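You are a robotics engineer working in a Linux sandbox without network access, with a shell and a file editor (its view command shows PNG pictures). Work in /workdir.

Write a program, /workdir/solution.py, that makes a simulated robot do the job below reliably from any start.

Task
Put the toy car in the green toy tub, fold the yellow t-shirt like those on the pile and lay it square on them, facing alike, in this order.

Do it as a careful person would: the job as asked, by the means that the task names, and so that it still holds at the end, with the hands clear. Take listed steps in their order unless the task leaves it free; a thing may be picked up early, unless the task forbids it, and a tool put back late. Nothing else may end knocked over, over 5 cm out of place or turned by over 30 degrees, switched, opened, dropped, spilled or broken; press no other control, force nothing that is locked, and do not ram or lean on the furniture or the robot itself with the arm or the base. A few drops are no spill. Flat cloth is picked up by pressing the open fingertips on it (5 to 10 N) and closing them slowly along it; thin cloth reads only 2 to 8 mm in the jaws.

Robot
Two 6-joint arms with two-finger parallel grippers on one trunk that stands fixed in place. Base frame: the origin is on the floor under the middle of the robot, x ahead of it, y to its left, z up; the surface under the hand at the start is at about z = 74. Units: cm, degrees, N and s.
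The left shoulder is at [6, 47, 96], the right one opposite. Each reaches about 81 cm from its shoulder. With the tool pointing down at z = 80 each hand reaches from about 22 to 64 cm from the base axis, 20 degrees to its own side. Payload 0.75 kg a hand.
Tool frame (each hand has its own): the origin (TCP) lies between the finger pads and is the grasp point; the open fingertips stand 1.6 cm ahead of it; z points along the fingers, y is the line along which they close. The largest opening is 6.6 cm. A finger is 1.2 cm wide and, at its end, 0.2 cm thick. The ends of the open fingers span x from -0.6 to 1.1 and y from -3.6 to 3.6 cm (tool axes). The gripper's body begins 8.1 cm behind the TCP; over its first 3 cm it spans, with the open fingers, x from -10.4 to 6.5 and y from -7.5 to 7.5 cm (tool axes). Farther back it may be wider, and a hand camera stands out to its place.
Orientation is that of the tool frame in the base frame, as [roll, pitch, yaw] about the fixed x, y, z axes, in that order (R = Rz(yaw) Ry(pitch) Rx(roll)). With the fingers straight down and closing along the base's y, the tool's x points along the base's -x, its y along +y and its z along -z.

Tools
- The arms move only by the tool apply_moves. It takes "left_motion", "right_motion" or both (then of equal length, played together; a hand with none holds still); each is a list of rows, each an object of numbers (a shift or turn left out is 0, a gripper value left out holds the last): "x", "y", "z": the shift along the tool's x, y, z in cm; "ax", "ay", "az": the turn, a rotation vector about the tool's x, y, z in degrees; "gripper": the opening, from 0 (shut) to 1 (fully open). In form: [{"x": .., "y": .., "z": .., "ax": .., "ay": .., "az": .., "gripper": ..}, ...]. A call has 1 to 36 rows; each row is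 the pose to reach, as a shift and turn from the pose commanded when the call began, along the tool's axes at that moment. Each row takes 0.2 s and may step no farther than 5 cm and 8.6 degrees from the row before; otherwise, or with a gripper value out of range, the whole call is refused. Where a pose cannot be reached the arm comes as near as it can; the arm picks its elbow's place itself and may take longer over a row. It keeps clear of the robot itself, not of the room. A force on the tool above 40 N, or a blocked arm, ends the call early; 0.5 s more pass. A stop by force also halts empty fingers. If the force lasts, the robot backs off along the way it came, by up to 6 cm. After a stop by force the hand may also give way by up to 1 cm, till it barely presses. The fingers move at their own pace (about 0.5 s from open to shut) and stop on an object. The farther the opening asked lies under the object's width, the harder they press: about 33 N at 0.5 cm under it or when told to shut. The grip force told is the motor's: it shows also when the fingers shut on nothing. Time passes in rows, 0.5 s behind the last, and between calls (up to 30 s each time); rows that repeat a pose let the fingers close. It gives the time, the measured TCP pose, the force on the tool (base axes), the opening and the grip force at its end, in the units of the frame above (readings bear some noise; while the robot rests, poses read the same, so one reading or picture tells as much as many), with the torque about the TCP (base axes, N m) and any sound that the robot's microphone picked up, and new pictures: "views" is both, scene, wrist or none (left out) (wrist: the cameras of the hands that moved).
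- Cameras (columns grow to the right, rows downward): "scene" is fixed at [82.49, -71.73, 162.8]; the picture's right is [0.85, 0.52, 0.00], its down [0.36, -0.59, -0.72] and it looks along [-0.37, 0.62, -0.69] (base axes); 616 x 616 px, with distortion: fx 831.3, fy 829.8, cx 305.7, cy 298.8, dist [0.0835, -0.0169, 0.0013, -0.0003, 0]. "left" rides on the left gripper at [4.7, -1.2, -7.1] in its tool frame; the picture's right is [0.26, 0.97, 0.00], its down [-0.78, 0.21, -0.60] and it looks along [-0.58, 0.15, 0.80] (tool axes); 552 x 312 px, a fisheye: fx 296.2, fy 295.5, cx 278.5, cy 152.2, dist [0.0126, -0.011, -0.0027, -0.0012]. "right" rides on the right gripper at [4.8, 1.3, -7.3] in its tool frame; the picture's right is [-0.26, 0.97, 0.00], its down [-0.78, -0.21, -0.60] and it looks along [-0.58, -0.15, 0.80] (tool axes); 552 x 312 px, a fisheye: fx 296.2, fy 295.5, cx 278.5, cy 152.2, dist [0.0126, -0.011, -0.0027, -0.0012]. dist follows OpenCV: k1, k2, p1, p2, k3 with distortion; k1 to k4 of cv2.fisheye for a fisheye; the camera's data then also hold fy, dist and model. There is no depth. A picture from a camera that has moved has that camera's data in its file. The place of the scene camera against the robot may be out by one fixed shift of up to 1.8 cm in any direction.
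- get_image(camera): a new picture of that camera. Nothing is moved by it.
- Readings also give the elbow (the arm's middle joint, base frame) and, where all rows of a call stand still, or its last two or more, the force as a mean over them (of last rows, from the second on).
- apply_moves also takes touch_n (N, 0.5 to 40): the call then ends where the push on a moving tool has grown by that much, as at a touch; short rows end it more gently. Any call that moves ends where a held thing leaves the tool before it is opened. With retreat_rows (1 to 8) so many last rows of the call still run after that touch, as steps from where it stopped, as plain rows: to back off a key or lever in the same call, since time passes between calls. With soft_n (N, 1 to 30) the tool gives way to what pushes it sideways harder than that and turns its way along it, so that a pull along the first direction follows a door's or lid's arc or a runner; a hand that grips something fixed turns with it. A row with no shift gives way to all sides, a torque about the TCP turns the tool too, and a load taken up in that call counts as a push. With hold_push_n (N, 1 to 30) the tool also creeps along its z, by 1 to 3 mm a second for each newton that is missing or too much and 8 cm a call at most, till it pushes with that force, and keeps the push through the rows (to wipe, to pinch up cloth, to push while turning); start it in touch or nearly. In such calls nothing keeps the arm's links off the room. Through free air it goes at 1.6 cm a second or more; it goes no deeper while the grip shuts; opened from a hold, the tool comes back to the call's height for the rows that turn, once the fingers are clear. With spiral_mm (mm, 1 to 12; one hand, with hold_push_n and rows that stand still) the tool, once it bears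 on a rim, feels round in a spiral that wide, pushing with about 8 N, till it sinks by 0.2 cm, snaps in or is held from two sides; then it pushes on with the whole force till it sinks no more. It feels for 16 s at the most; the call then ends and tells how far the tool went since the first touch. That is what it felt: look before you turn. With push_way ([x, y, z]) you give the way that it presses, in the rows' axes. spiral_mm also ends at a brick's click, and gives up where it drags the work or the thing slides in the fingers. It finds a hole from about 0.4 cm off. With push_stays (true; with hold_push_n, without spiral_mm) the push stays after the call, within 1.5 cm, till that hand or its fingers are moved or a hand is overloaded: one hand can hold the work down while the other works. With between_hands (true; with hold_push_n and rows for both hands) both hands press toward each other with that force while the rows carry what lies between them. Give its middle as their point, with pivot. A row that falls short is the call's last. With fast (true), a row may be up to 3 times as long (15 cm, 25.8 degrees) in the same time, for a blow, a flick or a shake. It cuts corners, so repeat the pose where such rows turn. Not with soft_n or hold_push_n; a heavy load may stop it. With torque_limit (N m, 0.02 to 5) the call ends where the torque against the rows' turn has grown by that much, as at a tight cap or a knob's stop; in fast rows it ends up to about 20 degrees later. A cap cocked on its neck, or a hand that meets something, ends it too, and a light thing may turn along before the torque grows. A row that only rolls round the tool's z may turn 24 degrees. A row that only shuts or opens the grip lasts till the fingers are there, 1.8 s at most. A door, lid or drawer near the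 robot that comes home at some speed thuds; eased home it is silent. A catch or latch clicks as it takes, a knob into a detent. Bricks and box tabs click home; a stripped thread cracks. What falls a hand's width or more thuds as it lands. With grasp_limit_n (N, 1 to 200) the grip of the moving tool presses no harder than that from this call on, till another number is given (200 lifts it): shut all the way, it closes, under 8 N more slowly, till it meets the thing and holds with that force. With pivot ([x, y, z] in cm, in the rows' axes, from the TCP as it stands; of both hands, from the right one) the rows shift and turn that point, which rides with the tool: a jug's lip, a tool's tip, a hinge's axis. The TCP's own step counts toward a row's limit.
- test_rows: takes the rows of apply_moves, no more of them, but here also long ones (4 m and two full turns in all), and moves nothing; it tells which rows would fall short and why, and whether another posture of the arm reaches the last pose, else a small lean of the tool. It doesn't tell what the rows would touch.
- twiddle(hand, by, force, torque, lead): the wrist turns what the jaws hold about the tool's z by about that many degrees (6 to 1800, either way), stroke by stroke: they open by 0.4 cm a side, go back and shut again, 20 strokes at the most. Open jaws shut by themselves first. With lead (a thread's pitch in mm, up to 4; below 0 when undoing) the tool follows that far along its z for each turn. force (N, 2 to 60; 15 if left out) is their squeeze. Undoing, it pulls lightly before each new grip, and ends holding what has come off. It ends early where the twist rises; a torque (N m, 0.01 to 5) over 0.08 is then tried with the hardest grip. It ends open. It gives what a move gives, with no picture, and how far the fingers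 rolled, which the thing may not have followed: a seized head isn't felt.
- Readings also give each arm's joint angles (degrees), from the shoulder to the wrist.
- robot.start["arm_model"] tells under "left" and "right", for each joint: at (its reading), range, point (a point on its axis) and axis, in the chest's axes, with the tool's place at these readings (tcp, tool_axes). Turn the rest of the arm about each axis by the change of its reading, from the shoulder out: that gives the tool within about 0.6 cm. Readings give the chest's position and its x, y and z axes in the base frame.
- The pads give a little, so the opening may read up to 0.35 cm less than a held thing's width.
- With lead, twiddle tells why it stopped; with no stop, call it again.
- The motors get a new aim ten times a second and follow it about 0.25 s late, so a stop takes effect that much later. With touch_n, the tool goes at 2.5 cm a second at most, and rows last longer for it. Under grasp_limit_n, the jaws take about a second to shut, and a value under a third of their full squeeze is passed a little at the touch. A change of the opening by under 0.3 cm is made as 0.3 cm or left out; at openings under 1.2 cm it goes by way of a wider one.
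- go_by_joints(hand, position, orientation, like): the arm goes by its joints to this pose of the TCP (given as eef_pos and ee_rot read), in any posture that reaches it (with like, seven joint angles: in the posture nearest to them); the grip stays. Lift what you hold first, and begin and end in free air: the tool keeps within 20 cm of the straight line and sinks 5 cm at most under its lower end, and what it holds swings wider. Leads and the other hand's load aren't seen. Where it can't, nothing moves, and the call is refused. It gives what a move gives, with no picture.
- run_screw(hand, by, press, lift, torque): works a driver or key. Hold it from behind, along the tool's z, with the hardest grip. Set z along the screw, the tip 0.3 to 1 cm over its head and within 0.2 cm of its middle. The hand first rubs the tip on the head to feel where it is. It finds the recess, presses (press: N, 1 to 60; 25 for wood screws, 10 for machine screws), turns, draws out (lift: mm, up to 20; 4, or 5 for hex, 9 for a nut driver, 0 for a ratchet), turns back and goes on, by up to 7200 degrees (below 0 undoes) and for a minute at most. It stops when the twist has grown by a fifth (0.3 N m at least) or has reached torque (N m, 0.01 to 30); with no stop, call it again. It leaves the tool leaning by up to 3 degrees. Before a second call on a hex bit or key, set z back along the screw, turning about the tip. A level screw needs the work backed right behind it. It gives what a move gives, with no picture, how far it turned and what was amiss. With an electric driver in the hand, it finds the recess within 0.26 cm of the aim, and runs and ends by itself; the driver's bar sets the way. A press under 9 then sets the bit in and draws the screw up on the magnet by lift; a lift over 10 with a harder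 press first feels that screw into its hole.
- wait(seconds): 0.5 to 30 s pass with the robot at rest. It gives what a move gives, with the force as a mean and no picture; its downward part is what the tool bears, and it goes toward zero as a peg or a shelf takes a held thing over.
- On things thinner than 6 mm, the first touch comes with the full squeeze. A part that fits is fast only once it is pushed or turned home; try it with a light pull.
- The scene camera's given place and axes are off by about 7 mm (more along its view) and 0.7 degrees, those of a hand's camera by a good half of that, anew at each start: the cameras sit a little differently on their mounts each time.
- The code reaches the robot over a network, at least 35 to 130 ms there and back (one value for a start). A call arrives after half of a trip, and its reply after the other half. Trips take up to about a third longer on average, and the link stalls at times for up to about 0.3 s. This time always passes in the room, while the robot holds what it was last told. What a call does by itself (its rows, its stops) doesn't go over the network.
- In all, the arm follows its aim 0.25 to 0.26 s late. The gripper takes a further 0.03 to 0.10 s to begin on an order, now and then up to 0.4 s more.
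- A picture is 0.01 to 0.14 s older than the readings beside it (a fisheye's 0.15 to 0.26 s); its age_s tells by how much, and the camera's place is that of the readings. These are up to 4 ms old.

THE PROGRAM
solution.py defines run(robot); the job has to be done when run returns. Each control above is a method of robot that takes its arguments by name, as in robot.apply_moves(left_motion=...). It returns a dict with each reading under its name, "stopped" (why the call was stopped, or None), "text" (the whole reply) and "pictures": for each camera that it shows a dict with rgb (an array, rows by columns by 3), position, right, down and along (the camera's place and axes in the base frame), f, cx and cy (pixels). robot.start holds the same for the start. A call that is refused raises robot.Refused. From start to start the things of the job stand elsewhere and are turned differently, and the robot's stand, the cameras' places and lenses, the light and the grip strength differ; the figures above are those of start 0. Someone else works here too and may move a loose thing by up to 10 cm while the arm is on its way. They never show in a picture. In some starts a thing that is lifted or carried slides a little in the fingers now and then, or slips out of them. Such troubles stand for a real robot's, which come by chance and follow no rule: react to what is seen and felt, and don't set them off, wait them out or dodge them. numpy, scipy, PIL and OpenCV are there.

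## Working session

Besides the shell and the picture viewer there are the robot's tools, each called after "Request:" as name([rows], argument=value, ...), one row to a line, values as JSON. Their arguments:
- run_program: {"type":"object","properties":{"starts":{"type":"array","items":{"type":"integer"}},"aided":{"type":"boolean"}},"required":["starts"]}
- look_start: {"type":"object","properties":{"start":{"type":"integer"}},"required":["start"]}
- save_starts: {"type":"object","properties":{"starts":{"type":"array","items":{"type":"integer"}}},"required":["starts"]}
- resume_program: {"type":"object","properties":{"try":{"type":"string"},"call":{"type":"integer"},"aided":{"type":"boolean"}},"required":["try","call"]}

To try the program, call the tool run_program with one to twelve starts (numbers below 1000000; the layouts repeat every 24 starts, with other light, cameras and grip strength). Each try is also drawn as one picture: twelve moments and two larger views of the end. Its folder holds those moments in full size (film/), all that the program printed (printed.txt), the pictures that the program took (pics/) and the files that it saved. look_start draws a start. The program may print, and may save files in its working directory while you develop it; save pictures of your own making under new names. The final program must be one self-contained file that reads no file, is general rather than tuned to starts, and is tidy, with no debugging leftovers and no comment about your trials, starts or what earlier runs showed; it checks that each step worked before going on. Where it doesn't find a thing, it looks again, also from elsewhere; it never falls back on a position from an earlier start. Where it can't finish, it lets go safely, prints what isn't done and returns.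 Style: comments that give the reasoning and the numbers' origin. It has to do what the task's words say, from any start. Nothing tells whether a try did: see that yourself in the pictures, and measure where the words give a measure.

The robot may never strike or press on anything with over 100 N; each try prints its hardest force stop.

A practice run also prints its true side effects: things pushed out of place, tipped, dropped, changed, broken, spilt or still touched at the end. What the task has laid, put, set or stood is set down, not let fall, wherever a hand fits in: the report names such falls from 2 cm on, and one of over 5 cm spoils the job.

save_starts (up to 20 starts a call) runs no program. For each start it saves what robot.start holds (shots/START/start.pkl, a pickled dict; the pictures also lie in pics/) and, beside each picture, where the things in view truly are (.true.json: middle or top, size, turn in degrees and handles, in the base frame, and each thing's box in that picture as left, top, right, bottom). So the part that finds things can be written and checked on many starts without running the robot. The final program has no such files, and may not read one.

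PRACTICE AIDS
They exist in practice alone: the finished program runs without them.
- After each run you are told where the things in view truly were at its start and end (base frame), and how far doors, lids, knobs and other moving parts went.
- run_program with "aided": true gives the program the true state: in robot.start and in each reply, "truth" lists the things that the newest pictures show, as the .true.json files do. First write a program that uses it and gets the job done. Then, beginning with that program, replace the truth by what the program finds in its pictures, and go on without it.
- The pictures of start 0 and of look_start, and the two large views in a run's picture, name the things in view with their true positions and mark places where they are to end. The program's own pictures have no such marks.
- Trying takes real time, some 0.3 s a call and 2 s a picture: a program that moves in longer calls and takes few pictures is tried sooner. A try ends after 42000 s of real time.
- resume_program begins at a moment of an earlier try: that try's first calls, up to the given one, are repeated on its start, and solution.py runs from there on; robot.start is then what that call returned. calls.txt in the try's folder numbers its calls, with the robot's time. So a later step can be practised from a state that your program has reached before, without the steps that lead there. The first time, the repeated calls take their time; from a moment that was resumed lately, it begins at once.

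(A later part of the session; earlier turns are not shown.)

```bash
cd /workdir; cat runs/103_start448/calls.txt | cut -c1-170; ls runs/103_start448/film runs/103_start448/pics | head -80
```

```text
1 2.3 s apply_moves
2 2.4 s get_image
3 4.6 s apply_moves
4 4.7 s get_image
5 7.3 s apply_moves
6 7.3 s get_image
7 11.7 s apply_moves
8 11.8 s get_image
9 14.0 s apply_moves
10 17.0 s apply_moves
11 17.0 s get_image
12 18.9 s apply_moves
13 18.9 s get_image
14 19.6 s get_image
15 22.1 s apply_moves
16 22.1 s get_image
17 24.2 s apply_moves
18 24.3 s get_image
19 28.0 s apply_moves
20 28.0 s get_image
21 31.0 s apply_moves
22 32.0 s apply_moves
23 33.8 s apply_moves
24 35.4 s apply_moves
25 35.4 s get_image
26 38.6 s apply_moves
27 38.7 s get_image
28 40.8 s apply_moves
29 40.9 s get_image
30 44.6 s apply_moves
31 44.6 s get_image
32 47.0 s apply_moves
33 48.8 s apply_moves
34 50.2 s apply_moves
35 51.8 s apply_moves
36 53.4 s apply_moves
37 56.6 s apply_moves
38 56.6 s get_image
39 61.6 s apply_moves
40 62.8 s apply_moves
41 64.4 s apply_moves
42 66.2 s apply_moves
43 66.2 s get_image
44 71.0 s apply_moves
45 71.1 s get_image
46 72.6 s apply_moves
47 72.7 s get_image
48 75.4 s apply_moves
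49 75.5 s get_image
50 75.6 s get_image
51 78.6 s apply_moves
52 78.6 s get_image
53 81.8 s apply_moves
54 81.8 s get_image
55 85.0 s apply_moves
56 86.2 s apply_moves
57 88.8 s apply_moves
58 95.4 s apply_moves
59 97.0 s apply_moves
60 100.0 s apply_moves
61 101.4 s apply_moves
62 103.0 s apply_moves
63 106.2 s apply_moves
64 106.2 s get_image
65 108.8 s apply_moves
66 108.9 s get_image
67 111.7 s apply_moves
68 112.9 s apply_moves
69 115.5 s apply_moves
70 122.1 s apply_moves
71 123.8 s apply_moves
72 129.3 s apply_moves
73 130.7 s apply_moves
74 132.3 s apply_moves
75 135.5 s apply_moves
76 135.6 s get_image
77 137.0 s apply_moves
78 137.0 s get_image
79 139.8 s apply_moves
80 141.0 s apply_moves
81 143.6 s apply_moves
82 150.2 s apply_moves
83 151.8 s apply_moves
84 154.8 s apply_moves
85 156.2 s apply_moves
86 157.6 s apply_moves
87 161.0 s apply_moves
88 161.0 s get_image
89 163.2 s apply_moves
90 163.3 s get_image
91 166.1 s apply_moves
92 167.3 s apply_moves
93 169.9 s apply_moves
94 176.5 s apply_moves
95 177.7 s apply_moves
96 178.4 s apply_moves
97 184.2 s apply_moves
98 185.0 s apply_moves
99 190.8 s apply_moves
100 196.3 s apply_moves
101 197.7 s apply_moves
102 199.3 s apply_moves
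103 202.7 s apply_moves
104 202.7 s get_image
105 203.8 s apply_moves
106 203.8 s get_image
107 207.0 s apply_moves
108 208.2 s apply_moves
109 210.8 s apply_moves
110 212.4 s apply_moves
111 213.5 s apply_moves
112 215.1 s apply_moves
113 218.3 s apply_moves
114 218.4 s get_image
115 222.6 s apply_moves
116 223.7 s apply_moves
117 226.3 s apply_moves
118 229.3 s apply_moves
119 230.5 s apply_moves
120 231.8 s apply_moves
121 233.4 s apply_moves
122 237.4 s apply_moves
123 237.5 s get_image
124 241.3 s apply_moves
125 242.4 s apply_moves
126 243.8 s apply_moves
127 246.2 s apply_moves
128 247.6 s apply_moves
129 249.2 s apply_moves
130 250.4 s apply_moves
131 251.7 s apply_moves
132 254.1 s apply_moves
133 255.5 s apply_moves
134 259.5 s apply_moves
135 259.6 s get_image
136 263.7 s apply_moves
137 264.9 s apply_moves
138 267.6 s apply_moves
139 268.5 s apply_moves
140 269.9 s apply_moves
141 270.8 s apply_moves
142 278.7 s apply_moves
143 280.7 s apply_moves
144 282.1 s apply_moves
145 284.9 s apply_moves
146 289.1 s apply_moves
147 289.1 s get_image
148 289.2 s get_image
149 289.3 s get_image
150 292.5 s apply_moves
151 292.6 s get_image
152 295.8 s apply_moves
153 295.8 s get_image
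154 295.9 s get_image
155 298.3 s apply_moves
156 299.5 s apply_moves
157 302.1 s apply_moves
158 306.1 s apply_moves
159 307.5 s apply_moves
160 309.1 s apply_moves
161 311.9 s apply_moves
162 312.1 s get_image
163 312.2 s get_image
164 315.2 s apply_moves
165 316.4 s apply_moves
166 319.0 s apply_moves
167 320.1 s apply_moves
168 321.7 s apply_moves
169 322.5 s apply_moves
170 323.8 s apply_moves
171 324.6 s apply_moves
172 325.9 s apply_moves
173 327.3 s apply_moves
174 328.1 s apply_moves
175 329.4 s apply_moves
176 330.6 s apply_moves
177 331.8 s apply_moves
178 339.6 s apply_moves
179 340.3 s apply_moves
180 341.7 s apply_moves
181 343.7 s apply_moves
182 346.5 s apply_moves
183 346.5 s get_image
184 350.3 s apply_moves
185 351.5 s apply_moves
186 352.9 s apply_moves
187 354.1 s apply_moves
188 355.4 s apply_moves
189 359.2 s apply_moves
190 359.3 s get_image
191 361.9 s apply_moves
192 362.9 s apply_moves
runs/103_start448/film:
00_0s.png
01_28s.png
02_41s.png
03_62s.png
04_82s.png
05_109s.png
06_129s.png
07_170s.png
08_218s.png
09_279s.png
10_312s.png
11_363s.png

runs/103_start448/pics:
000_left.json
000_left.png
000_right.json
000_right.png
000_scene.json
000_scene.png
002_right.json
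002_right.png
004_right.json
004_right.png
007_right.json
007_right.png
009_right.json
009_right.png
013_left.json
013_left.png
015_left.json
015_left.png
016_scene.json
016_scene.png
018_left.json
018_left.png
020_left.json
020_left.png
023_left.json
023_left.png
029_scene.json
029_scene.png
031_left.json
031_left.png
034_left.json
034_left.png
036_left.json
036_left.png
045_scene.json
045_scene.png
051_scene.json
051_scene.png
053_left.json
053_left.png
056_left.json
056_left.png
058_scene.json
058_scene.png
059_right.json
059_right.png
061_right.json
061_right.png
064_right.json
064_right.png
077_right.json
077_right.png
080_right.json
080_right.png
093_right.json
093_right.png
096_right.json
096_right.png
108_right.json
108_right.png
110_right.json
110_right.png
127_right.json
127_right.png
129_right.json
```

View /workdir/runs/103_start448/film.png

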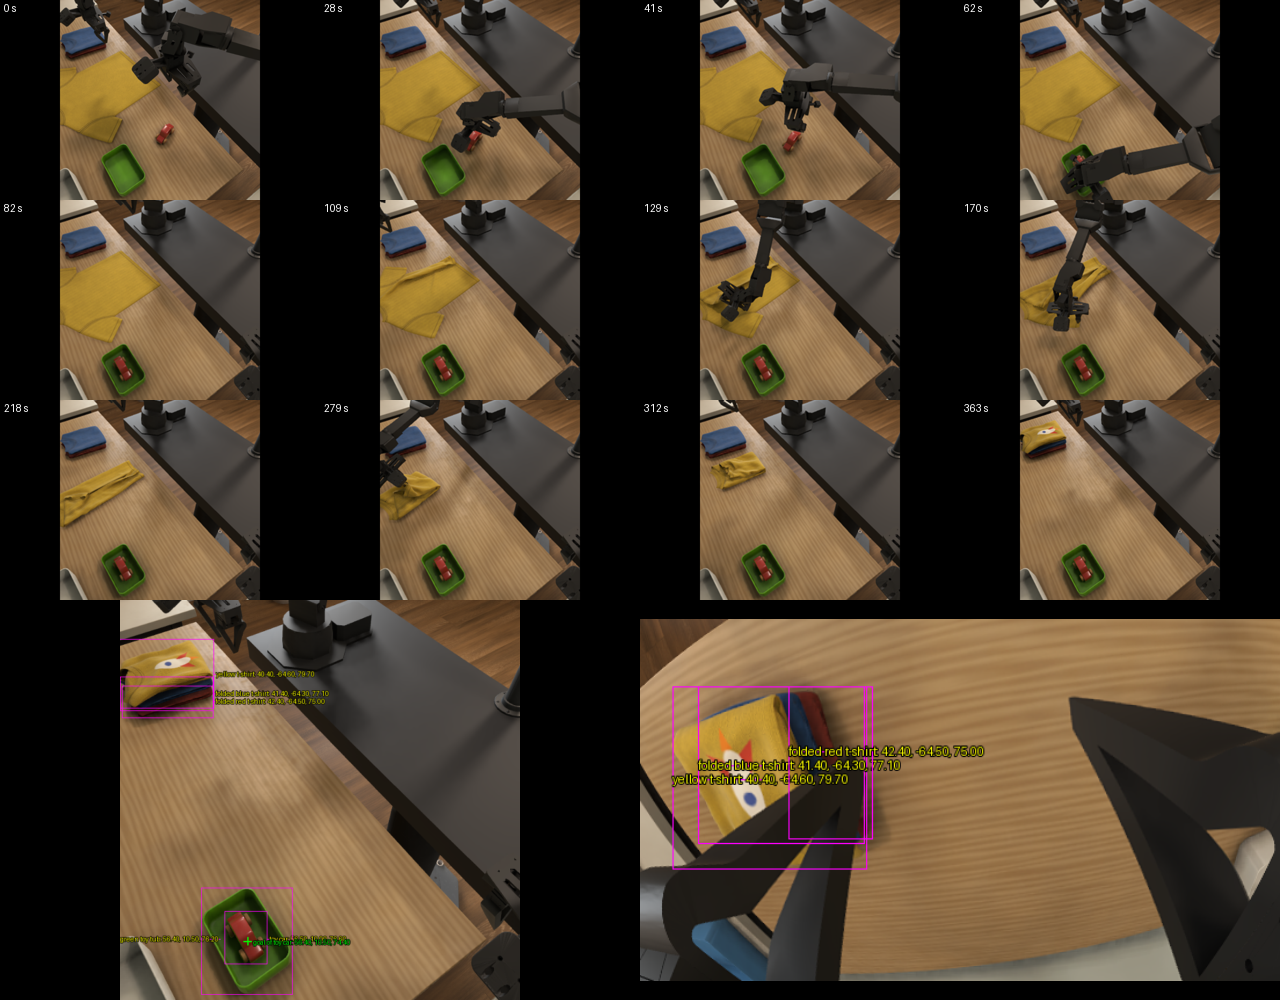

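```bash
cd /workdir; sed -n 1,420p solution.py
```

```text
"""Put the toy car in the tub, fold the yellow t-shirt and lay it on the pile.

The left hand moves the car. The right hand does all the cloth work, since it alone
reaches both the shirt and the pile. The shirt lies face down, so its sides and then
its hem are folded onto its back, and the packet is turned over on its way to the pile.
Lengths are in cm and angles in degrees.
"""
import cv2
import numpy as np
from scipy.optimize import least_squares
from scipy.spatial.transform import Rotation
from scipy.stats import theilslopes

UP = np.array([0.0, 0.0, 1.0])
TABLE = 74.0        # height of the work top, from the robot's description
TIP = 1.6           # the fingertips stand this far ahead of the TCP
JAWS = 6.6          # the largest opening
# The front of the gripper's body and the ends of the open fingers, in tool axes from the fingertips.
BODY = np.array([(x, y, -8.1 - TIP) for x in (-10.4, -2, 6.5) for y in (-7.5, 7.5)])
HAND = np.vstack([BODY, [(0, -3.6, 0), (0, 3.6, 0)]])
STAND = 18.2, 87.0  # the robot keeps its hands out of the space behind this x and under this z


class Unfinished(Exception):
    """A step could not be done; the message tells why."""


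# ---------------------------------------------------------------- geometry

def unit(vector):
    vector = np.asarray(vector, float)
    return vector / np.linalg.norm(vector)


def wrap(angle, period=360.0):
    return (angle + period / 2) % period - period / 2


def heading(yaw):
    return np.array([np.cos(np.radians(yaw)), np.sin(np.radians(yaw)), 0.0])


def azimuth(vector):
    return np.degrees(np.arctan2(vector[1], vector[0]))


def turned(rotvec):
    return Rotation.from_rotvec(rotvec).as_matrix()


def spin(axis, angle):
    return turned(unit(axis) * np.radians(angle))


def tool(yaw, lean=0.0, roll=0.0):
    """Tool axes with the fingers down and the jaws closing across the azimuth `yaw`.

    `lean` points the fingers toward that azimuth, `roll` toward its left.
    """
    return spin(UP, yaw) @ spin([1, 0, 0], roll) @ spin([0, -1, 0], lean) @ np.diag([-1.0, 1.0, -1.0])


class Frame:
    """A flat frame on the table: `a` runs along the azimuth `yaw`, `b` to its left."""

    def __init__(self, origin, yaw):
        self.origin = np.array(origin[:2], float)
        self.yaw = wrap(yaw)
        self.ahead, self.left = heading(yaw), heading(yaw + 90)
        self.axes = np.array([self.ahead[:2], self.left[:2]])

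    def at(self, a, b, z=TABLE):
        return np.append(self.origin + np.array([a, b]) @ self.axes, z)

    def local(self, points):
        return (np.asarray(points)[..., :2] - self.origin) @ self.axes.T

    def moved(self, a, b, turn=0.0):
        return Frame(self.at(a, b), self.yaw + turn)


def mirrored(half):
    """The closed outline, counter-clockwise, whose left half (b >= 0) is given from near to far."""
    half = np.array(half, float)
    return np.vstack([half * [1, -1], half[::-1]])


def segments(chain):
    """Starts, spans and outward normals of the pieces of a counter-clockwise chain of points."""
    starts, spans = chain[:-1], np.diff(chain, axis=0)
    real = np.linalg.norm(spans, axis=1) > 1e-6
    starts, spans = starts[real], spans[real]
    return starts, spans, spans[:, ::-1] * [1, -1] / np.linalg.norm(spans, axis=1)[:, None]


def nearest_pieces(chain, points, normals):
    """For each edge point: distance to the nearest piece that faces its way, that piece's
    normal, and the offset along this normal."""
    starts, spans, outward = segments(chain)
    offsets = points[:, None] - starts
    share = np.clip((offsets * spans).sum(2) / (spans ** 2).sum(1), 0, 1)
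    distance = np.linalg.norm(offsets - share[..., None] * spans, axis=2)
    distance[normals @ outward.T < 0.7] += 100.0        # over 45 degrees apart: another edge
    rows, piece = np.arange(len(points)), distance.argmin(1)
    return distance[rows, piece], outward[piece], (offsets[rows, piece] * outward[piece]).sum(1)


def register(chain, edge, frame, gate=5.0):
    """Shift and turn `frame` until `chain` lies on the seen edge.

    Returns the frame and the share of the chain's length that has seen edge on it.
    """
    points, normals = edge
    if len(points) < 10:
        return frame, 0.0
    middle = chain.mean(0)
    for reach in np.geomspace(gate, 0.8, 12):           # narrow the gate as the fit settles
        local = frame.local(points)
        distance, outward, offset = nearest_pieces(chain, local, normals @ frame.axes.T)
        weight = (distance < reach) / (1 + (2 * offset / reach) ** 2)
        lever = local - middle
        slopes = np.c_[outward, lever[:, 0] * outward[:, 1] - lever[:, 1] * outward[:, 0]]
        damping = np.diag([2.0, 2.0, 100.0])            # what no edge shows stays as it was
        a, b, turn = np.linalg.solve(slopes.T * weight @ slopes + damping, slopes.T @ (weight * offset))
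        frame = frame.moved(*(middle + [a, b]), np.degrees(turn)).moved(*-middle)
    starts, spans, _ = segments(chain)
    marks = np.vstack([start + span * np.arange(0, 1, 0.5 / np.linalg.norm(span))[:, None]
                       for start, span in zip(starts, spans)])
    gaps = np.linalg.norm(marks[:, None] - frame.local(points), axis=2).min(1)
    return frame, float((gaps < 0.8).mean())


# ---------------------------------------------------------------- arms

class Arm:
    """One arm. Poses are (fingertip point, tool axes) as they truly are in the room.

    The readings come from the motors and are some degrees off. `fault` holds the offsets of
    the six joints, the hand camera's shift and turn on its mount, and a shift of the whole
    arm; `calibrate` finds them, and every pose is converted with them.
    """

    # How large these faults are expected to be. The wrist's are the "2 to 6 degrees" of the
    # robot's description; the others keep the fingertips within its "some millimetres".
    spread = np.array([0.7, 0.7, 1.0, 2.5, 3.0, 3.0] + [0.3] * 3 + [0.4] * 3 + [0.35, 0.35, 0.7])

    def __init__(self, robot, side):
        self.robot, self.side, self.reply = robot, side, robot.start
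        model = robot.start["arm_model"][side]
        joints = np.array(model["point"], float)
        self.shoulder = joints[1] + robot.start["chest position"]
        self.upper = np.linalg.norm(joints[3] - joints[1])
        self.fore = np.linalg.norm(joints[5] - joints[3])
        self.hand = np.linalg.norm(model["tcp"] - joints[5]) + TIP
        self.fault = np.zeros(15)
        self.aim = self.reading()       # rows count from the commanded pose, so keep track of it
        self.grip = 1.0
        self.obstacles = {}             # the frames of things to keep clear of, by their kind
        tip, axes = self.aim
        self.lens = axes.T @ (robot.start["pictures"][side]["position"] - tip)
        # The joints' offsets leave the fingertips about right in the middle of the work space.
        middle = np.array([45.0, self.shoulder[1] / 2, 85.0])
        _, hinges, pivots = self.posture(middle, tool(0))
        self.neutral = np.cross(hinges, middle - pivots).T

    # -- kinematics

    def posture(self, tip, axes):
        """(span to the wrist, forearm roll, wrist pitch, hand roll), joint axes, points on them."""
        wrist = tip - self.hand * axes[:, 2]
        out = wrist - self.shoulder
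        span = np.linalg.norm(out)
        level = unit(out * [1, 1, 0])
        across = np.cross(UP, level)
        cosine = (self.upper ** 2 + span ** 2 - self.fore ** 2) / (2 * self.upper * span)
        rise = np.arcsin(out[2] / span) + np.arccos(np.clip(cosine, -1, 1))
        elbow = self.shoulder + self.upper * (np.cos(rise) * level + np.sin(rise) * UP)
        fore, fingers = unit(wrist - elbow), axes[:, 2]
        hinge = unit(np.cross(fore, fingers) + 1e-9 * across)
        angles = np.degrees([np.arctan2(np.cross(across, hinge) @ fore, across @ hinge),
                             np.arccos(np.clip(fore @ fingers, -1, 1)),
                             np.arctan2(np.cross(hinge, axes[:, 1]) @ fingers, hinge @ axes[:, 1])])
        return ((span, *angles), np.array([UP, across, across, fore, hinge, fingers]),
                np.array([self.shoulder, self.shoulder, elbow, wrist, wrist, wrist]))

    def gain(self, pose, camera=None):
        """The matrix from `fault` to the shift and turn of the fingertips, or of the camera."""
        _, hinges, pivots = self.posture(*pose)
        point = pose[0] if camera is None else camera
        gain = np.zeros((6, 15))
        gain[:3, :6] = np.radians(np.cross(hinges, point - pivots).T - self.neutral)
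        gain[3:, :6] = np.radians(hinges.T)
        gain[:3, 12:] = np.eye(3)
        if camera is not None:
            gain[:3, 6:9], gain[3:, 9:12] = pose[1], np.radians(pose[1])
        return gain

    def convert(self, pose, sign):
        """From a pose as read to the true one (sign 1), or back (sign -1)."""
        error = sign * self.gain(pose) @ self.fault
        return pose[0] + error[:3], turned(error[3:]) @ pose[1]

    def reaches(self, tip, axes, span=58.0):
        """Whether the pose is well inside the joints' ranges. The arm is 60.6 long to the
        wrist; near that stretch it sags, and its reckoned force nears the 40 N stop."""
        (length, fore_roll, pitch, hand_roll), _, _ = self.posture(*self.convert((tip, axes), -1))
        hand = tip + HAND @ axes.T
        on_stand = np.any((hand[:, 0] < STAND[0]) & (hand[:, 2] < STAND[1]))
        return (14 < length < span and 12 < pitch < 118 and abs(fore_roll) < 140 and abs(hand_roll) < 165
                and not on_stand and (tip + BODY @ axes.T)[:, 2].min() > TABLE + 0.2)

    def bumps(self, tip, axes):
        """Whether the gripper's body comes within 4 cm of an obstacle's sides and 1 cm of its top."""
        body = tip + BODY @ axes.T
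        return any(np.any(np.all(np.abs(frame.local(body)) < [kind.length / 2 + 4, kind.width / 2 + 4], axis=1)
                          & (body[:, 2] < kind.height + 1.5))
                   for kind, frame in self.obstacles.items())

    def tilted(self, tip, axes, span=58.0):
        """The least lean from or toward the shoulder that brings the pose in reach, and that pose."""
        across = heading(azimuth(tip - self.shoulder) - 90)
        for lean in sorted(range(-44, 90, 2), key=abs):
            if self.reaches(tip, spin(across, lean) @ axes, span):
                return abs(lean), (tip, spin(across, lean) @ axes)
        return np.inf, None

    def stance(self, tip, yaw, roll=0.0, lean=0.0, most=46):
        """The pose at `tip`, tilted no more than the reach asks. The hand gives up its roll
        rather than tilt by more than `most` degrees, or bump into something."""
        options = []
        for share in np.linspace(1, 0, 11 if roll else 2):
            cost, pose = self.tilted(tip, tool(yaw, lean, roll * share), 58.5 - 0.5 * share)
            options.append((cost + 100 * bool(pose and self.bumps(*pose)), pose))
            if options[-1][0] <= most:
                break
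        pose = min(options, key=lambda option: option[0])[1]
        if pose is None:
            raise Unfinished("the %s hand doesn't reach %s" % (self.side, np.round(tip)))
        return pose

    def level_stance(self, tip, yaw, roll=0.0):
        """As `stance`, with both fingertips at one height; if need be the jaws give up some of
        their yaw for it. Beyond 45 degrees of lean the gripper's body would near the table."""
        radial = wrap(azimuth(tip - self.shoulder) - yaw, 180)
        for share in np.linspace(0, 1, 5):
            for lean in sorted(range(-44, 45, 2), key=abs):
                axes = tool(yaw + share * radial, lean, roll)
                if self.reaches(tip, axes, 58 + share):
                    return tip, axes
        raise Unfinished("the %s hand doesn't reach %s" % (self.side, np.round(tip)))

    # -- readings

    def reading(self):
        axes = Rotation.from_euler("xyz", self.reply[self.side + "_ee_rot"], degrees=True).as_matrix()
        return np.array(self.reply[self.side + "_eef_pos"], float) + TIP * axes[:, 2], axes

    def pose(self):
        return self.convert(self.reading(), 1)

    def goal(self):
        return self.convert(self.aim, 1)

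    def opening(self):
        return self.reply[self.side + "_opening"]

    def squeeze(self):
        return self.reply[self.side + "_grasp_force"]

    # -- moves

    def send(self, poses, **options):
        """One call through poses given as read. Returns whether it ran to its end."""
        tip, axes = self.aim
        rows = []
        for point, turn in poses:
            shift = axes.T @ (point - tip) - TIP * (axes.T @ turn[:, 2] - UP)
            rotvec = np.degrees(Rotation.from_matrix(axes.T @ turn).as_rotvec())
            values = [*shift, *rotvec, self.grip]
            rows.append(dict(zip(("x", "y", "z", "ax", "ay", "az", "gripper"), map(float, values))))
        self.reply = self.robot.apply_moves(**{self.side + "_motion": rows}, **options)
        self.aim = poses[-1]
        if self.reply["stopped"] or "out of reach" in self.reply["text"]:
            self.aim = self.reading()
            return False
        if "hold_push_n" in options:    # the aim has crept to about 0.8 under the hand
            self.aim = np.append(self.aim[0][:2], self.reading()[0][2] - 0.8), self.aim[1]
        return True

    def move(self, *poses, opening=None, step=4.0, turn=7.0, rest=0, **options):
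        """Go through the poses on straight lines, by `step` cm and `turn` degrees a row at most."""
        if opening is not None:
            self.grip = min(1.0, opening / JAWS)
        rows, (tip, axes) = [], self.aim
        for pose in poses:
            to_tip, to_axes = self.convert(pose, -1)
            rotvec = Rotation.from_matrix(axes.T @ to_axes).as_rotvec()
            count = int(np.ceil(max(np.linalg.norm(to_tip - tip) / step,
                                    np.degrees(np.linalg.norm(rotvec)) / turn, 1e-6)))
            rows += [(tip + (to_tip - tip) * k, axes @ turned(rotvec * k))
                     for k in np.arange(1, count + 1) / count]
            tip, axes = to_tip, to_axes
        rows += [(tip, axes)] * rest
        return all(self.send(rows[i:i + 36], **options) for i in range(0, len(rows), 36))

    def stay(self, rows, opening=None, **options):
        return self.move(opening=opening, rest=rows, **options)

    def pushing(self, force):
        """The options for a push straight down."""
        return dict(hold_push_n=force, push_way=[float(v) for v in self.aim[1].T @ -UP])

    def shortfall(self, tip):
        """What friction and sag have left between the fingertips and `tip`."""
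        return tip - self.pose()[0]

    def travel(self, pose, opening=None):
        """Go to a pose through free air: first up, then over, then down."""
        clear = TABLE + 10.0            # over the tub, the pile and the robot's own stand
        for _ in range(3):              # friction alone can set off a force stop
            start, way = self.goal(), []
            if np.linalg.norm((pose[0] - start[0])[:2]) > 3 or np.trace(pose[1].T @ start[1]) < 2.5:
                first, last = (self.raised(end, max(clear, end[0][2])) for end in (start, pose))
                way = [first] * int(start[0][2] < clear - 1) + [self.midway(first, last), last]
            if self.move(*way, pose, opening=opening, rest=1):
                return
        raise Unfinished("the %s arm is blocked: %s" % (self.side, self.reply["stopped"]))

    def midway(self, first, last):
        """The pose between two, with the hand's roll halfway: its joint can't pass 180 degrees."""
        tip, fingers = (first[0] + last[0]) / 2, unit(first[1][:, 2] + last[1][:, 2])
        axes = Rotation.align_vectors([fingers, first[1][:, 1]], [UP, [0, 1, 0]], [1e4, 1])[0].as_matrix()
        rolls = [self.posture(*pose)[0][3] for pose in (first, last, (tip, axes))]
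        return tip, axes @ spin(UP, (rolls[0] + rolls[1]) / 2 - rolls[2])

    def raised(self, pose, height):
        """The pose lifted to `height`, and drawn toward the shoulder if that keeps it in reach."""
        tip = np.append(pose[0][:2], height)
        inward = unit((self.shoulder - tip) * [1, 1, 0])
        back = next((d for d in range(10) if self.reaches(tip + d * inward, pose[1], 58.5)), 0)
        return tip + back * inward, pose[1]

    # -- looking

    def viewpoint(self, target, yaw, distance, slant=0.0):
        """The pose that shows `target` between the open fingertips, from about `distance` away and
        `slant` degrees off the vertical, or as near to that as the arm reaches. None if there is none."""
        sight = unit(-self.lens)
        offset = np.degrees(np.arctan2(-sight[0], sight[2]))
        wishes = sorted((nearer + 0.4 * abs(more) + 0.1 * abs(swing), nearer, more, swing)
                        for nearer in np.arange(0, distance / 3, 2)
                        for more in range(-20, 45, 4) for swing in (0, -25, 25))
        for _, nearer, more, swing in wishes:
            axes = tool(yaw + swing, slant + more - offset)
            tip = target - axes @ sight * (distance - nearer - np.linalg.norm(self.lens))
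            if tip[0] > min(STAND[0] + 4, target[0] - 1) and self.reaches(tip, axes, 57.0):
                return tip, axes
        return None

    def look(self, target, yaw, distance, slant=0.0):
        """A picture from that viewpoint."""
        pose = self.viewpoint(target, yaw, distance, slant)
        if pose is None:
            raise Unfinished("the %s hand can't look at %s" % (self.side, np.round(target)))
        self.travel(pose, opening=JAWS)
        # A push leaves the commanded height uncertain; here it is seen free of load.
        self.aim = self.aim[0] + 0.5 * UP * (self.reading()[0] - self.aim[0]), self.aim[1]
        return self.picture()

    def picture(self):
        reply = self.robot.get_image(camera=self.side)
        return self.view(reply)

    def view(self, reply):
        picture = reply["pictures"][self.side]
        return View(picture, self, self.gain(self.reading(), np.array(picture["position"])))

    def park(self):
        """Set down what the jaws may still hold, and go out of the way."""
        if self.grip == 0:
            tip, axes = self.goal()
            self.move((np.append(tip[:2], TABLE + 1.5), axes), step=0.5, touch_n=12)
            self.stay(3, opening=self.opening() + 2)
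        self.travel(self.stance(np.array([32.0, 0.8 * self.shoulder[1], TABLE + 24]), 0), opening=JAWS)


class SceneCamera:
    """The fixed camera; `fault` is its shift (up to 1.8 + 0.7 cm) and turn (0.7 degrees)."""

    spread = np.array([1.3] * 3 + [0.6] * 3)

    def __init__(self, robot):
        self.robot, self.fault = robot, np.zeros(6)

    def picture(self):
        reply = self.robot.get_image(camera="scene")
        return self.view(reply)

    def view(self, reply):
        return View(reply["pictures"]["scene"], self, np.diag([1.0] * 3 + [np.radians(1)] * 3))


# ---------------------------------------------------------------- seeing

class View:
    """A picture with its camera, placed by what its owner's `fault` is at the time of use."""

    def __init__(self, picture, owner, gain):
        self.owner, self.gain = owner, gain
        self.told = (np.array(picture["position"], float),
                     np.array([picture[name] for name in ("right", "down", "along")], float))
        self.focal = picture["f"]
        self.matrix = np.array([[picture["f"], 0, picture["cx"]], [0, picture["fy"], picture["cy"]], [0, 0, 1.0]])
        self.dist = np.array(picture["dist"], float)
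        self.fisheye = picture["model"] == "fisheye"
        self.sort_colours(picture["rgb"])

    def sort_colours(self, rgb):
        """Sort the pixels by colour ratios, which shadows leave alone. In logarithms,
        green / blue is about 0.4 on wood and 1.0 on the shirt, red / green 0.25 on both,
```

```bash
cd /workdir; sed -n 760,1323p solution.py | cut -c1-130 | head -330
```

```text
                  (44.3, 6.3), (45.1, 5.45), (43.8, 2.9), (43.55, 0)])
SLEEVES = {-1: SHIRT[2:6], 1: SHIRT[14:18]}     # by side: -1 is right, 1 is left
COLLAR = SHIRT[6:14]
# The outline of a shirt of the pile, about its middle, with the collar at the far end.
FOLDED = mirrored([(-10.85, 0), (-10.65, 5.5), (-10.1, 7.7), (-9, 8.3), (0, 8.8), (8, 8.95), (9.15, 8.2),
                   (10, 6), (10.85, 5), (10.15, 3), (9.85, 0)])
STATIONS = np.arange(2.0, 41.0, 4.0)            # where along the shirt its side edges are measured


def side_profile(edge, frame, side, stations):
    """How far out the cloth reaches on that side at each station; nan where it isn't seen."""
    points, normals = frame.local(edge[0]), edge[1] @ frame.axes.T
    points = points[(side * normals[:, 1] > 0.4) & (np.abs(points[:, 1]) < 32)]
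    groups = [side * points[np.abs(points[:, 0] - a) < 2, 1] for a in stations]
    return np.array([np.percentile(group, 75) if len(group) > 3 else np.nan for group in groups])


def end_of(edge, frame, way, across=(0, 7)):
    """Where the cloth ends toward `way` (1 far, -1 near) in a band of |b|; nan if it isn't seen."""
    points, normals = frame.local(edge[0]), edge[1] @ frame.axes.T
    band = (np.abs(points[:, 1]) >= across[0]) & (np.abs(points[:, 1]) <= across[1])
    ends = points[(way * normals[:, 0] > 0.5) & band & (np.abs(points[:, 0] - 22) < 45), 0]
    return float(np.median(ends)) if len(ends) > 5 else np.nan


def centred(edge, frame, stations):
    """The frame moved onto the line midway between the two side edges."""
    for _ in range(2):
        middle = (side_profile(edge, frame, 1, stations) - side_profile(edge, frame, -1, stations)) / 2
        seen = np.isfinite(middle)
        if seen.sum() >= 3:
            slope, offset = theilslopes(middle[seen], stations[seen])[:2]
            frame = frame.moved(0, offset, np.degrees(np.arctan(slope)))
    return frame


def enclosing(points, yaw):
    """The smallest rectangle about the points that lies within 40 degrees of `yaw`: the frame
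    at its middle, its length and its width."""
    def box(frame):
        low, high = np.percentile(frame.local(points), [0.5, 99.5], axis=0)     # without strays
        return frame.moved(*(low + high) / 2), *(high - low)

    return min((box(Frame([0, 0], yaw + turn)) for turn in np.arange(-40, 40, 0.5)), key=lambda b: b[1] * b[2])


def rolled(pose):
    """By how many degrees the line of the jaws is off the level."""
    return np.degrees(np.arcsin(pose[1][2, 1]))


class ShirtJob:
    """Folds the shirt and lays it on the pile."""

    MARGIN = 0.8    # the outer fingertip stands this far inside the edge; both have to be on cloth
    REACH = 69.0    # how far from the shoulder the leaning hand can pinch on the table
    ASIDE = 0.6     # the hem is held this far left of its middle, or its looser left side curls in;
                    # at twice that, the right side does
    SPINE = 12.0    # the packet is turned over about a line this far left of the pile's middle:
                    # half a shirt's width, and 3 for it to rise to the pile's top
    GRIP = 11.6     # it is held this far from its near end, which is half its length
    ROLL = 55.0     # rolled any farther, the gripper's body would touch the table
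    LEAN = 20.0     # leaning any farther while it rolls, the wrist would pass its stretched posture

    def __init__(self, arm, scene, shirt, views):
        self.arm, self.scene, self.shirt, self.views = arm, scene, shirt, views
        self.outline = SHIRT        # the part of the outline that still lies as it is known
        self.front = min(shirt.at(a, b)[0] for a, b in SHIRT)       # the table is known to reach this near
        self.pile = self.pile_view = self.right_fold = self.edge = None

    def fold(self):
        self.find_pile()
        self.fold_side(-1)
        self.draw_near()
        self.fold_side(1)
        self.fold_hem()

    def lay(self):
        self.find_pile()
        self.put_on_pile()
        self.square_up()

    def distance(self, point):
        """How far from the shoulder the point lies, seen from above."""
        return np.linalg.norm((point - self.arm.shoulder)[:2])

    # -- looking

    def find_pile(self):
        """The pile's frame: at its middle, `a` toward the collar."""
        self.pile_view = self.scene.picture()
        frame, view = PILE.locate(self.arm, [self.pile_view, self.arm.picture()] + self.views, 44)
        edge = seen_edge([view], "blue", PILE.height)
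        # The collar's end is hollow: its tips stand 0.8 beyond the back of the neck.
        hollow = [end_of(edge, frame, way, (3.5, 6)) - end_of(edge, frame, way, (0, 2.5)) for way in (1, -1)]
        self.pile = register(FOLDED, edge, frame.moved(0, 0, 0 if sum(hollow) > 0 else 180), 3.0)[0]
        self.arm.obstacles[PILE] = self.pile

    def look_at(self, a, b, distance=50.0):
        return self.arm.look(self.shirt.at(a, b), self.shirt.yaw, distance, 12)

    def track(self, *views):
        """Follow the shirt's sliding. Returns its seen edge."""
        edge = seen_edge(views, "yellow", CLOTH + 0.1)
        fit = register(self.outline, edge, self.shirt)
        if fit[1] < 0.4:            # someone may have moved it, by up to 10 cm
            fit = max([fit] + [register(self.outline, edge, self.shirt.moved(*7 * heading(way)[:2]))
                               for way in range(0, 360, 45)], key=lambda fit: fit[1])
        self.shirt = fit[0]
        return edge

    # -- handling cloth

    def set_on(self, point, yaw, opening, force, roll=0.0):
        """Press the open fingertips on the cloth, the jaws closing across the azimuth `yaw`."""
        arm = self.arm
        tip, axes = arm.level_stance(point + 0.4 * UP, yaw, roll)
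        arm.travel(arm.raised((tip, axes), tip[2] + 4), opening=opening)
        arm.move((tip + 0.3 * UP, axes), step=2, rest=1)
        aim = tip + 0.3 * UP + arm.shortfall(tip) * [1, 1, 0]
        # The push builds up with a time constant of about a second, and not while the jaws shut.
        arm.move((aim, axes), rest=9, **arm.pushing(force))

    def holds(self):
        """Empty jaws read 0, and each ply of cloth in them 0.08."""
        return self.arm.opening() > PLY

    def pinch(self, point, yaw, opening, plies=4, force=6, roll=0.0):
        """Pinch up a ridge; one of the shirt's back and front puts four plies in the jaws.
        Returns where the fingertips stood, or None."""
        arm = self.arm
        self.set_on(point, yaw, opening, force, roll)
        if not arm.stay(6, opening=0, grasp_limit_n=30, **arm.pushing(force)):
            arm.stay(4)             # the rising ridge can be taken for a lost grip, which ends the call
        return self.lift(plies)

    def scoop_point(self, edge):
        """Where the jaws' middle is when the lower fingertip, 3.5 from it, is on the table 1.2
        outside the left edge that the frame `edge` lies on."""
        roll = np.radians(self.ROLL)
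        return edge.at(0, 1.2 - 3.5 * np.cos(roll), TABLE + 3.5 * np.sin(roll))

    def scoop(self, edge, depth, plies):
        """Slide the lower finger `depth` under that edge and shut the jaws. Unlike a pinch, this
        hardly shifts the layers. Returns as `pinch`."""
        arm = self.arm
        self.set_on(self.scoop_point(edge), edge.yaw, JAWS, 3, -self.ROLL)
        # An aim 0.3 under the touch keeps the fingertip just on the table.
        tip, axes = np.append(arm.goal()[0][:2], arm.pose()[0][2] - 0.3), arm.goal()[1]
        lower = -np.sign(axes[2, 1]) * axes[:, 1]
        arm.move((tip, axes), step=0.4, rest=1)
        tip = tip - (1.2 + depth) * edge.left
        for _ in range(7):          # a fingertip that bears on the table sticks: ease it off until it slides
            arm.move((tip, axes), step=0.7)
            if edge.local(arm.pose()[0] + 3.5 * lower)[1] < 1.0 - depth:
                break
            tip = tip + 0.3 * UP
        # The hand makes up for most of the lower finger's travel, lest that finger plough the cloth up.
        for opening in np.linspace(JAWS, 0, 7)[1:]:
            shift = 0.7 * (JAWS - opening) / 2 * lower + 0.1 * UP
            arm.move((tip + shift, axes), opening=opening, grasp_limit_n=30)
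        arm.stay(3, opening=0, grasp_limit_n=30)
        return self.lift(plies)

    def lift(self, plies):
        """Lift the shut jaws a little, and let go again if they hold fewer than `plies`."""
        arm = self.arm
        tip, axes = arm.pose()[0], arm.goal()[1]
        arm.move((np.append(arm.goal()[0][:2], tip[2] + 1.5), axes), step=1)
        for _ in range(2):          # jaws that dragged on the table stop short of their 30 N: shut them anew
            if arm.squeeze() < (15 if plies < 7 else 10):       # a whole packet may fall apart meanwhile
                arm.stay(1, opening=0.55)
                arm.stay(2, opening=0)
        if arm.opening() > (plies - 0.7) * PLY:
            return tip
        self.let_go(4.0)
        return None

    def lead(self, poses, step=2.0, turn=7.0):
        """Lead the held cloth through the poses. Returns whether it is still held."""
        for _ in range(3):
            if self.arm.move(*poses, step=step, turn=turn) or not self.holds():
                break
            here = self.arm.pose()[0]
            nearest = int(np.argmin([np.linalg.norm(tip - here) for tip, _ in poses]))
            poses = poses[min(nearest + 1, len(poses) - 1):]
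        return self.holds()

    def let_go(self, opening=3.0):
        """Open, and draw the fingers off along their length."""
        arm = self.arm
        arm.stay(3, opening=opening)
        tip, axes = arm.goal()
        way = [arm.tilted(tip - back * axes[:, 2] + up * UP, axes, 58.5)[1] for back, up in ((4, 0), (4, 4))]
        arm.move(*[pose for pose in way if pose], step=2)

    def slide(self, wanted, touch, turn, force=4):
        """Press the open fingertips on the point `touch` (a, b, height) of the shirt and slide
        it along the table into the frame `wanted`. The jaws close across its azimuth plus `turn`."""
        arm, frame = self.arm, self.shirt
        self.set_on(frame.at(*touch), frame.yaw + turn, JAWS, force)
        grip = frame.local(arm.pose()[0])
        slack = arm.goal()[0] - frame.at(*grip)
        shift, swing = wanted.origin - frame.origin, wrap(wanted.yaw - frame.yaw)
        frames = [Frame(frame.origin + shift * t, frame.yaw + swing * t) for t in np.linspace(0, 1, 5)[1:]]
        way = [arm.level_stance(place.at(*grip) + slack, place.yaw + turn) for place in frames]
        arm.move(*way, step=1.2, turn=3, rest=1, **arm.pushing(force))
        tip, axes = arm.goal()
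        arm.move((tip + arm.shortfall(wanted.at(*grip)) * [1, 1, 0], axes), step=0.6, rest=1, **arm.pushing(force))
        arm.move(arm.raised((arm.pose()[0], axes), TABLE + 7), step=1.5)
        self.shirt = wanted

    def stroke(self, frame, way, height, opening=JAWS):
        """Draw the fingertips, side by side and `height` over the table, from the frame's origin
        to `way` on its left."""
        def pose(b, up):
            return self.arm.level_stance(frame.at(0, b, TABLE + height + up), frame.yaw + 90)

        self.arm.travel(pose(0, 4.5), opening=opening)
        self.arm.move(pose(0, 2), step=1.5, rest=1)
        sag = np.clip(self.arm.shortfall(pose(0, 2)[0])[2], -0.3, 1.5)
        self.arm.move(pose(0, sag), step=1.0, rest=1)
        self.arm.move(pose(way, sag), step=0.8)
        self.arm.move(pose(way, 5.5), step=1.5)

    def turn_over(self, start, end, height, yaws, roll):
        """The poses of an arch from `start` to `end`. The hand rolls over with the flap, or the
        cloth beyond the pinch would stay doubled back; a higher arch would lift the crease."""
        return [self.arm.stance(start + (end - start) * t + UP * height * min(1, 1.15 * np.sin(np.pi * t)),
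                                yaws[0] + (yaws[1] - yaws[0]) * t, roll * min(1, 1.3 * t))
                for t in np.linspace(0, 1, 13)[2:]]

    # -- folding

    def fold_side(self, side):
        """Turn the hem's corner over, then lead the sleeve across, which takes the side along.
        Each look shows which of the two still lies out."""
        corner_tries = sleeve_tries = 0
        for _ in range(9):
            views = [self.look_at(19, 4 if side < 0 else 0)]
            profile = side_profile(self.track(*views), self.shirt, side, STATIONS)
            if sleeve_tries and np.isnan(profile[6:]).sum() > 1:        # a finger hides the sleeve
                views.append(self.look_at(32, side * 15, 38))
                profile = side_profile(self.track(*views), self.shirt, side, STATIONS)
            hem, sleeve = np.nanmax([0, *profile[:2]]), np.nanmax([0, *profile[6:]])
            self.outline = SHIRT[6:] if side < 0 else np.vstack([self.right_fold, COLLAR])
            # Folded parts end at 9, unfolded ones at 16.6 and 26. A narrow pinch creases the cloth
            # least but may take its upper ply alone, so each further try is wider.
            if hem > 12.5 or not corner_tries:
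                edge = hem if 12.5 < hem < 15.5 else SHIRT[-2, 1]
                self.turn_corner(side, edge, min(JAWS, 4.5 + 0.7 * corner_tries))
                corner_tries += 1
            elif not 0 < sleeve < 15 or not sleeve_tries:
                self.turn_sleeve(side, views[0], min(JAWS, 3.5 + 0.7 * sleeve_tries))
                sleeve_tries += 1
            else:
                break
        else:
            raise Unfinished("the shirt's %s side could not be folded" % ("left" if side > 0 else "right"))
        if side < 0:
            seen = np.isfinite(profile)
            self.right_fold = np.vstack([(0, 0), (0, 1 - profile[seen][0]), np.c_[STATIONS, -profile][seen]])
            self.outline = np.vstack([self.right_fold, SHIRT[6:]])

    def turn_corner(self, side, edge, opening):
        """Turn the corner of the hem, which reaches out to `edge`, onto the back."""
        shirt = self.shirt
        # The flap is drawn a little toward the hem so that it lies flat. Any more pulls a waist
        # in at the armpit, and sooner on the left side, which is folded second.
        a, pull = (5.0, 1.0) if side < 0 else (6.0, 0.4)
        start = self.pinch(shirt.at(a, side * (edge - self.MARGIN - opening / 2)), shirt.yaw, opening)
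        if start is not None:
            # The inner fingertip's place is mirrored about 8, since so narrow a flap springs back by 1.
            # The flaps have to meet, so the left one makes up for a right fold that lies over 7.2 out.
            crease = 8.0 if side < 0 else 8.0 - np.clip(-self.right_fold[2, 1] - 7.2, 0, 1.2) / 2
            inner = SHIRT[-2, 1] - self.MARGIN - opening
            end = shirt.at(a - pull, side * (2 * crease - inner), TABLE + 3)
            self.lead(self.turn_over(start, end, 3, (shirt.yaw, shirt.yaw), side * 60), step=1.5)
            self.let_go()

    def turn_sleeve(self, side, overview, opening):
        """Pinch the cuff near its upper corner and lead it to its mirror image across the crease."""
        edge = self.track(overview, self.look_at(32, side * 15, 38))
        sleeve = register(SLEEVES[side], edge, self.shirt)[0]
        low, high = np.abs(SHIRT[3:5])
        for along in np.arange(0.8, 0.35, -0.05):       # nearer the armpit if the arm is too short
            cuff = Frame(low + along * (high - low), azimuth(high - low))
            grasp, inner = cuff.at(0, -self.MARGIN - opening / 2), cuff.at(0, -self.MARGIN - opening)
            point = sleeve.at(grasp[0], side * grasp[1])
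            if self.distance(point) < self.REACH + 1:
                break
        start = self.pinch(point, sleeve.yaw + side * cuff.yaw, opening)
        if start is not None:
            # The creases lie half the pile's width out. The left flap has the right one to climb
            # over, so it is led farther across, and a little toward the collar against its slack.
            crease, pull = (9.35, -0.3) if side < 0 else (8.95, 0.4)
            end = self.shirt.at(inner[0] + pull, side * (2 * crease - inner[1]), TABLE + 3.6)
            yaws = self.shirt.yaw + side * cuff.yaw * np.array([1, -1])
            self.lead(self.turn_over(start, end, 0.23 * np.linalg.norm(end - start), yaws, side * 60))
            self.let_go()

    def draw_near(self):
        """Slide the shirt to the right until its left cuff is in reach, or the pile is near.
        The hand draws at the folded edge, level with the shirt's middle: pushed cloth buckles."""
        for _ in range(2):
            cuff = (self.shirt.at(32, 22) - self.arm.shoulder)[:2]
            needed = cuff[1] - np.sqrt(max(self.REACH ** 2 - cuff[0] ** 2, 0))
            corners = self.shirt.local([self.pile.at(a, b) for a, b in FOLDED])
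            room = -corners[:, 1].max() - PILE.width / 2 - 3.5
            way = min(needed, room)
            if way < 2.5:
                return
            self.slide(Frame(self.shirt.origin - [0, way], self.shirt.yaw), (21.2, -6.5, CLOTH), 90)
            self.track(self.look_at(19, 4))

    def measure_strip(self):
        """Put the shirt's frame on the axis of the folded strip. Returns how far off its neck is."""
        view = self.look_at(17, 0)
        edge = seen_edge([view], "yellow", CLOTH + 0.2)
        strip = centred(edge, self.shirt, STATIONS)
        hem, neck = end_of(edge, strip, -1, (0, 4)), end_of(edge, strip, 1, (0, 3))
        if np.isnan(hem + neck):
            raise Unfinished("the ends of the folded strip were not seen")
        self.shirt = strip.moved(hem, 0)
        return neck - hem

    def close_flaps(self):
        """Brush both flaps inward at the hem, from just inside their creases to the middle. At 1.6
        over the table the fingertips lay down what stands up, and hardly shift the strip."""
        self.measure_strip()
```

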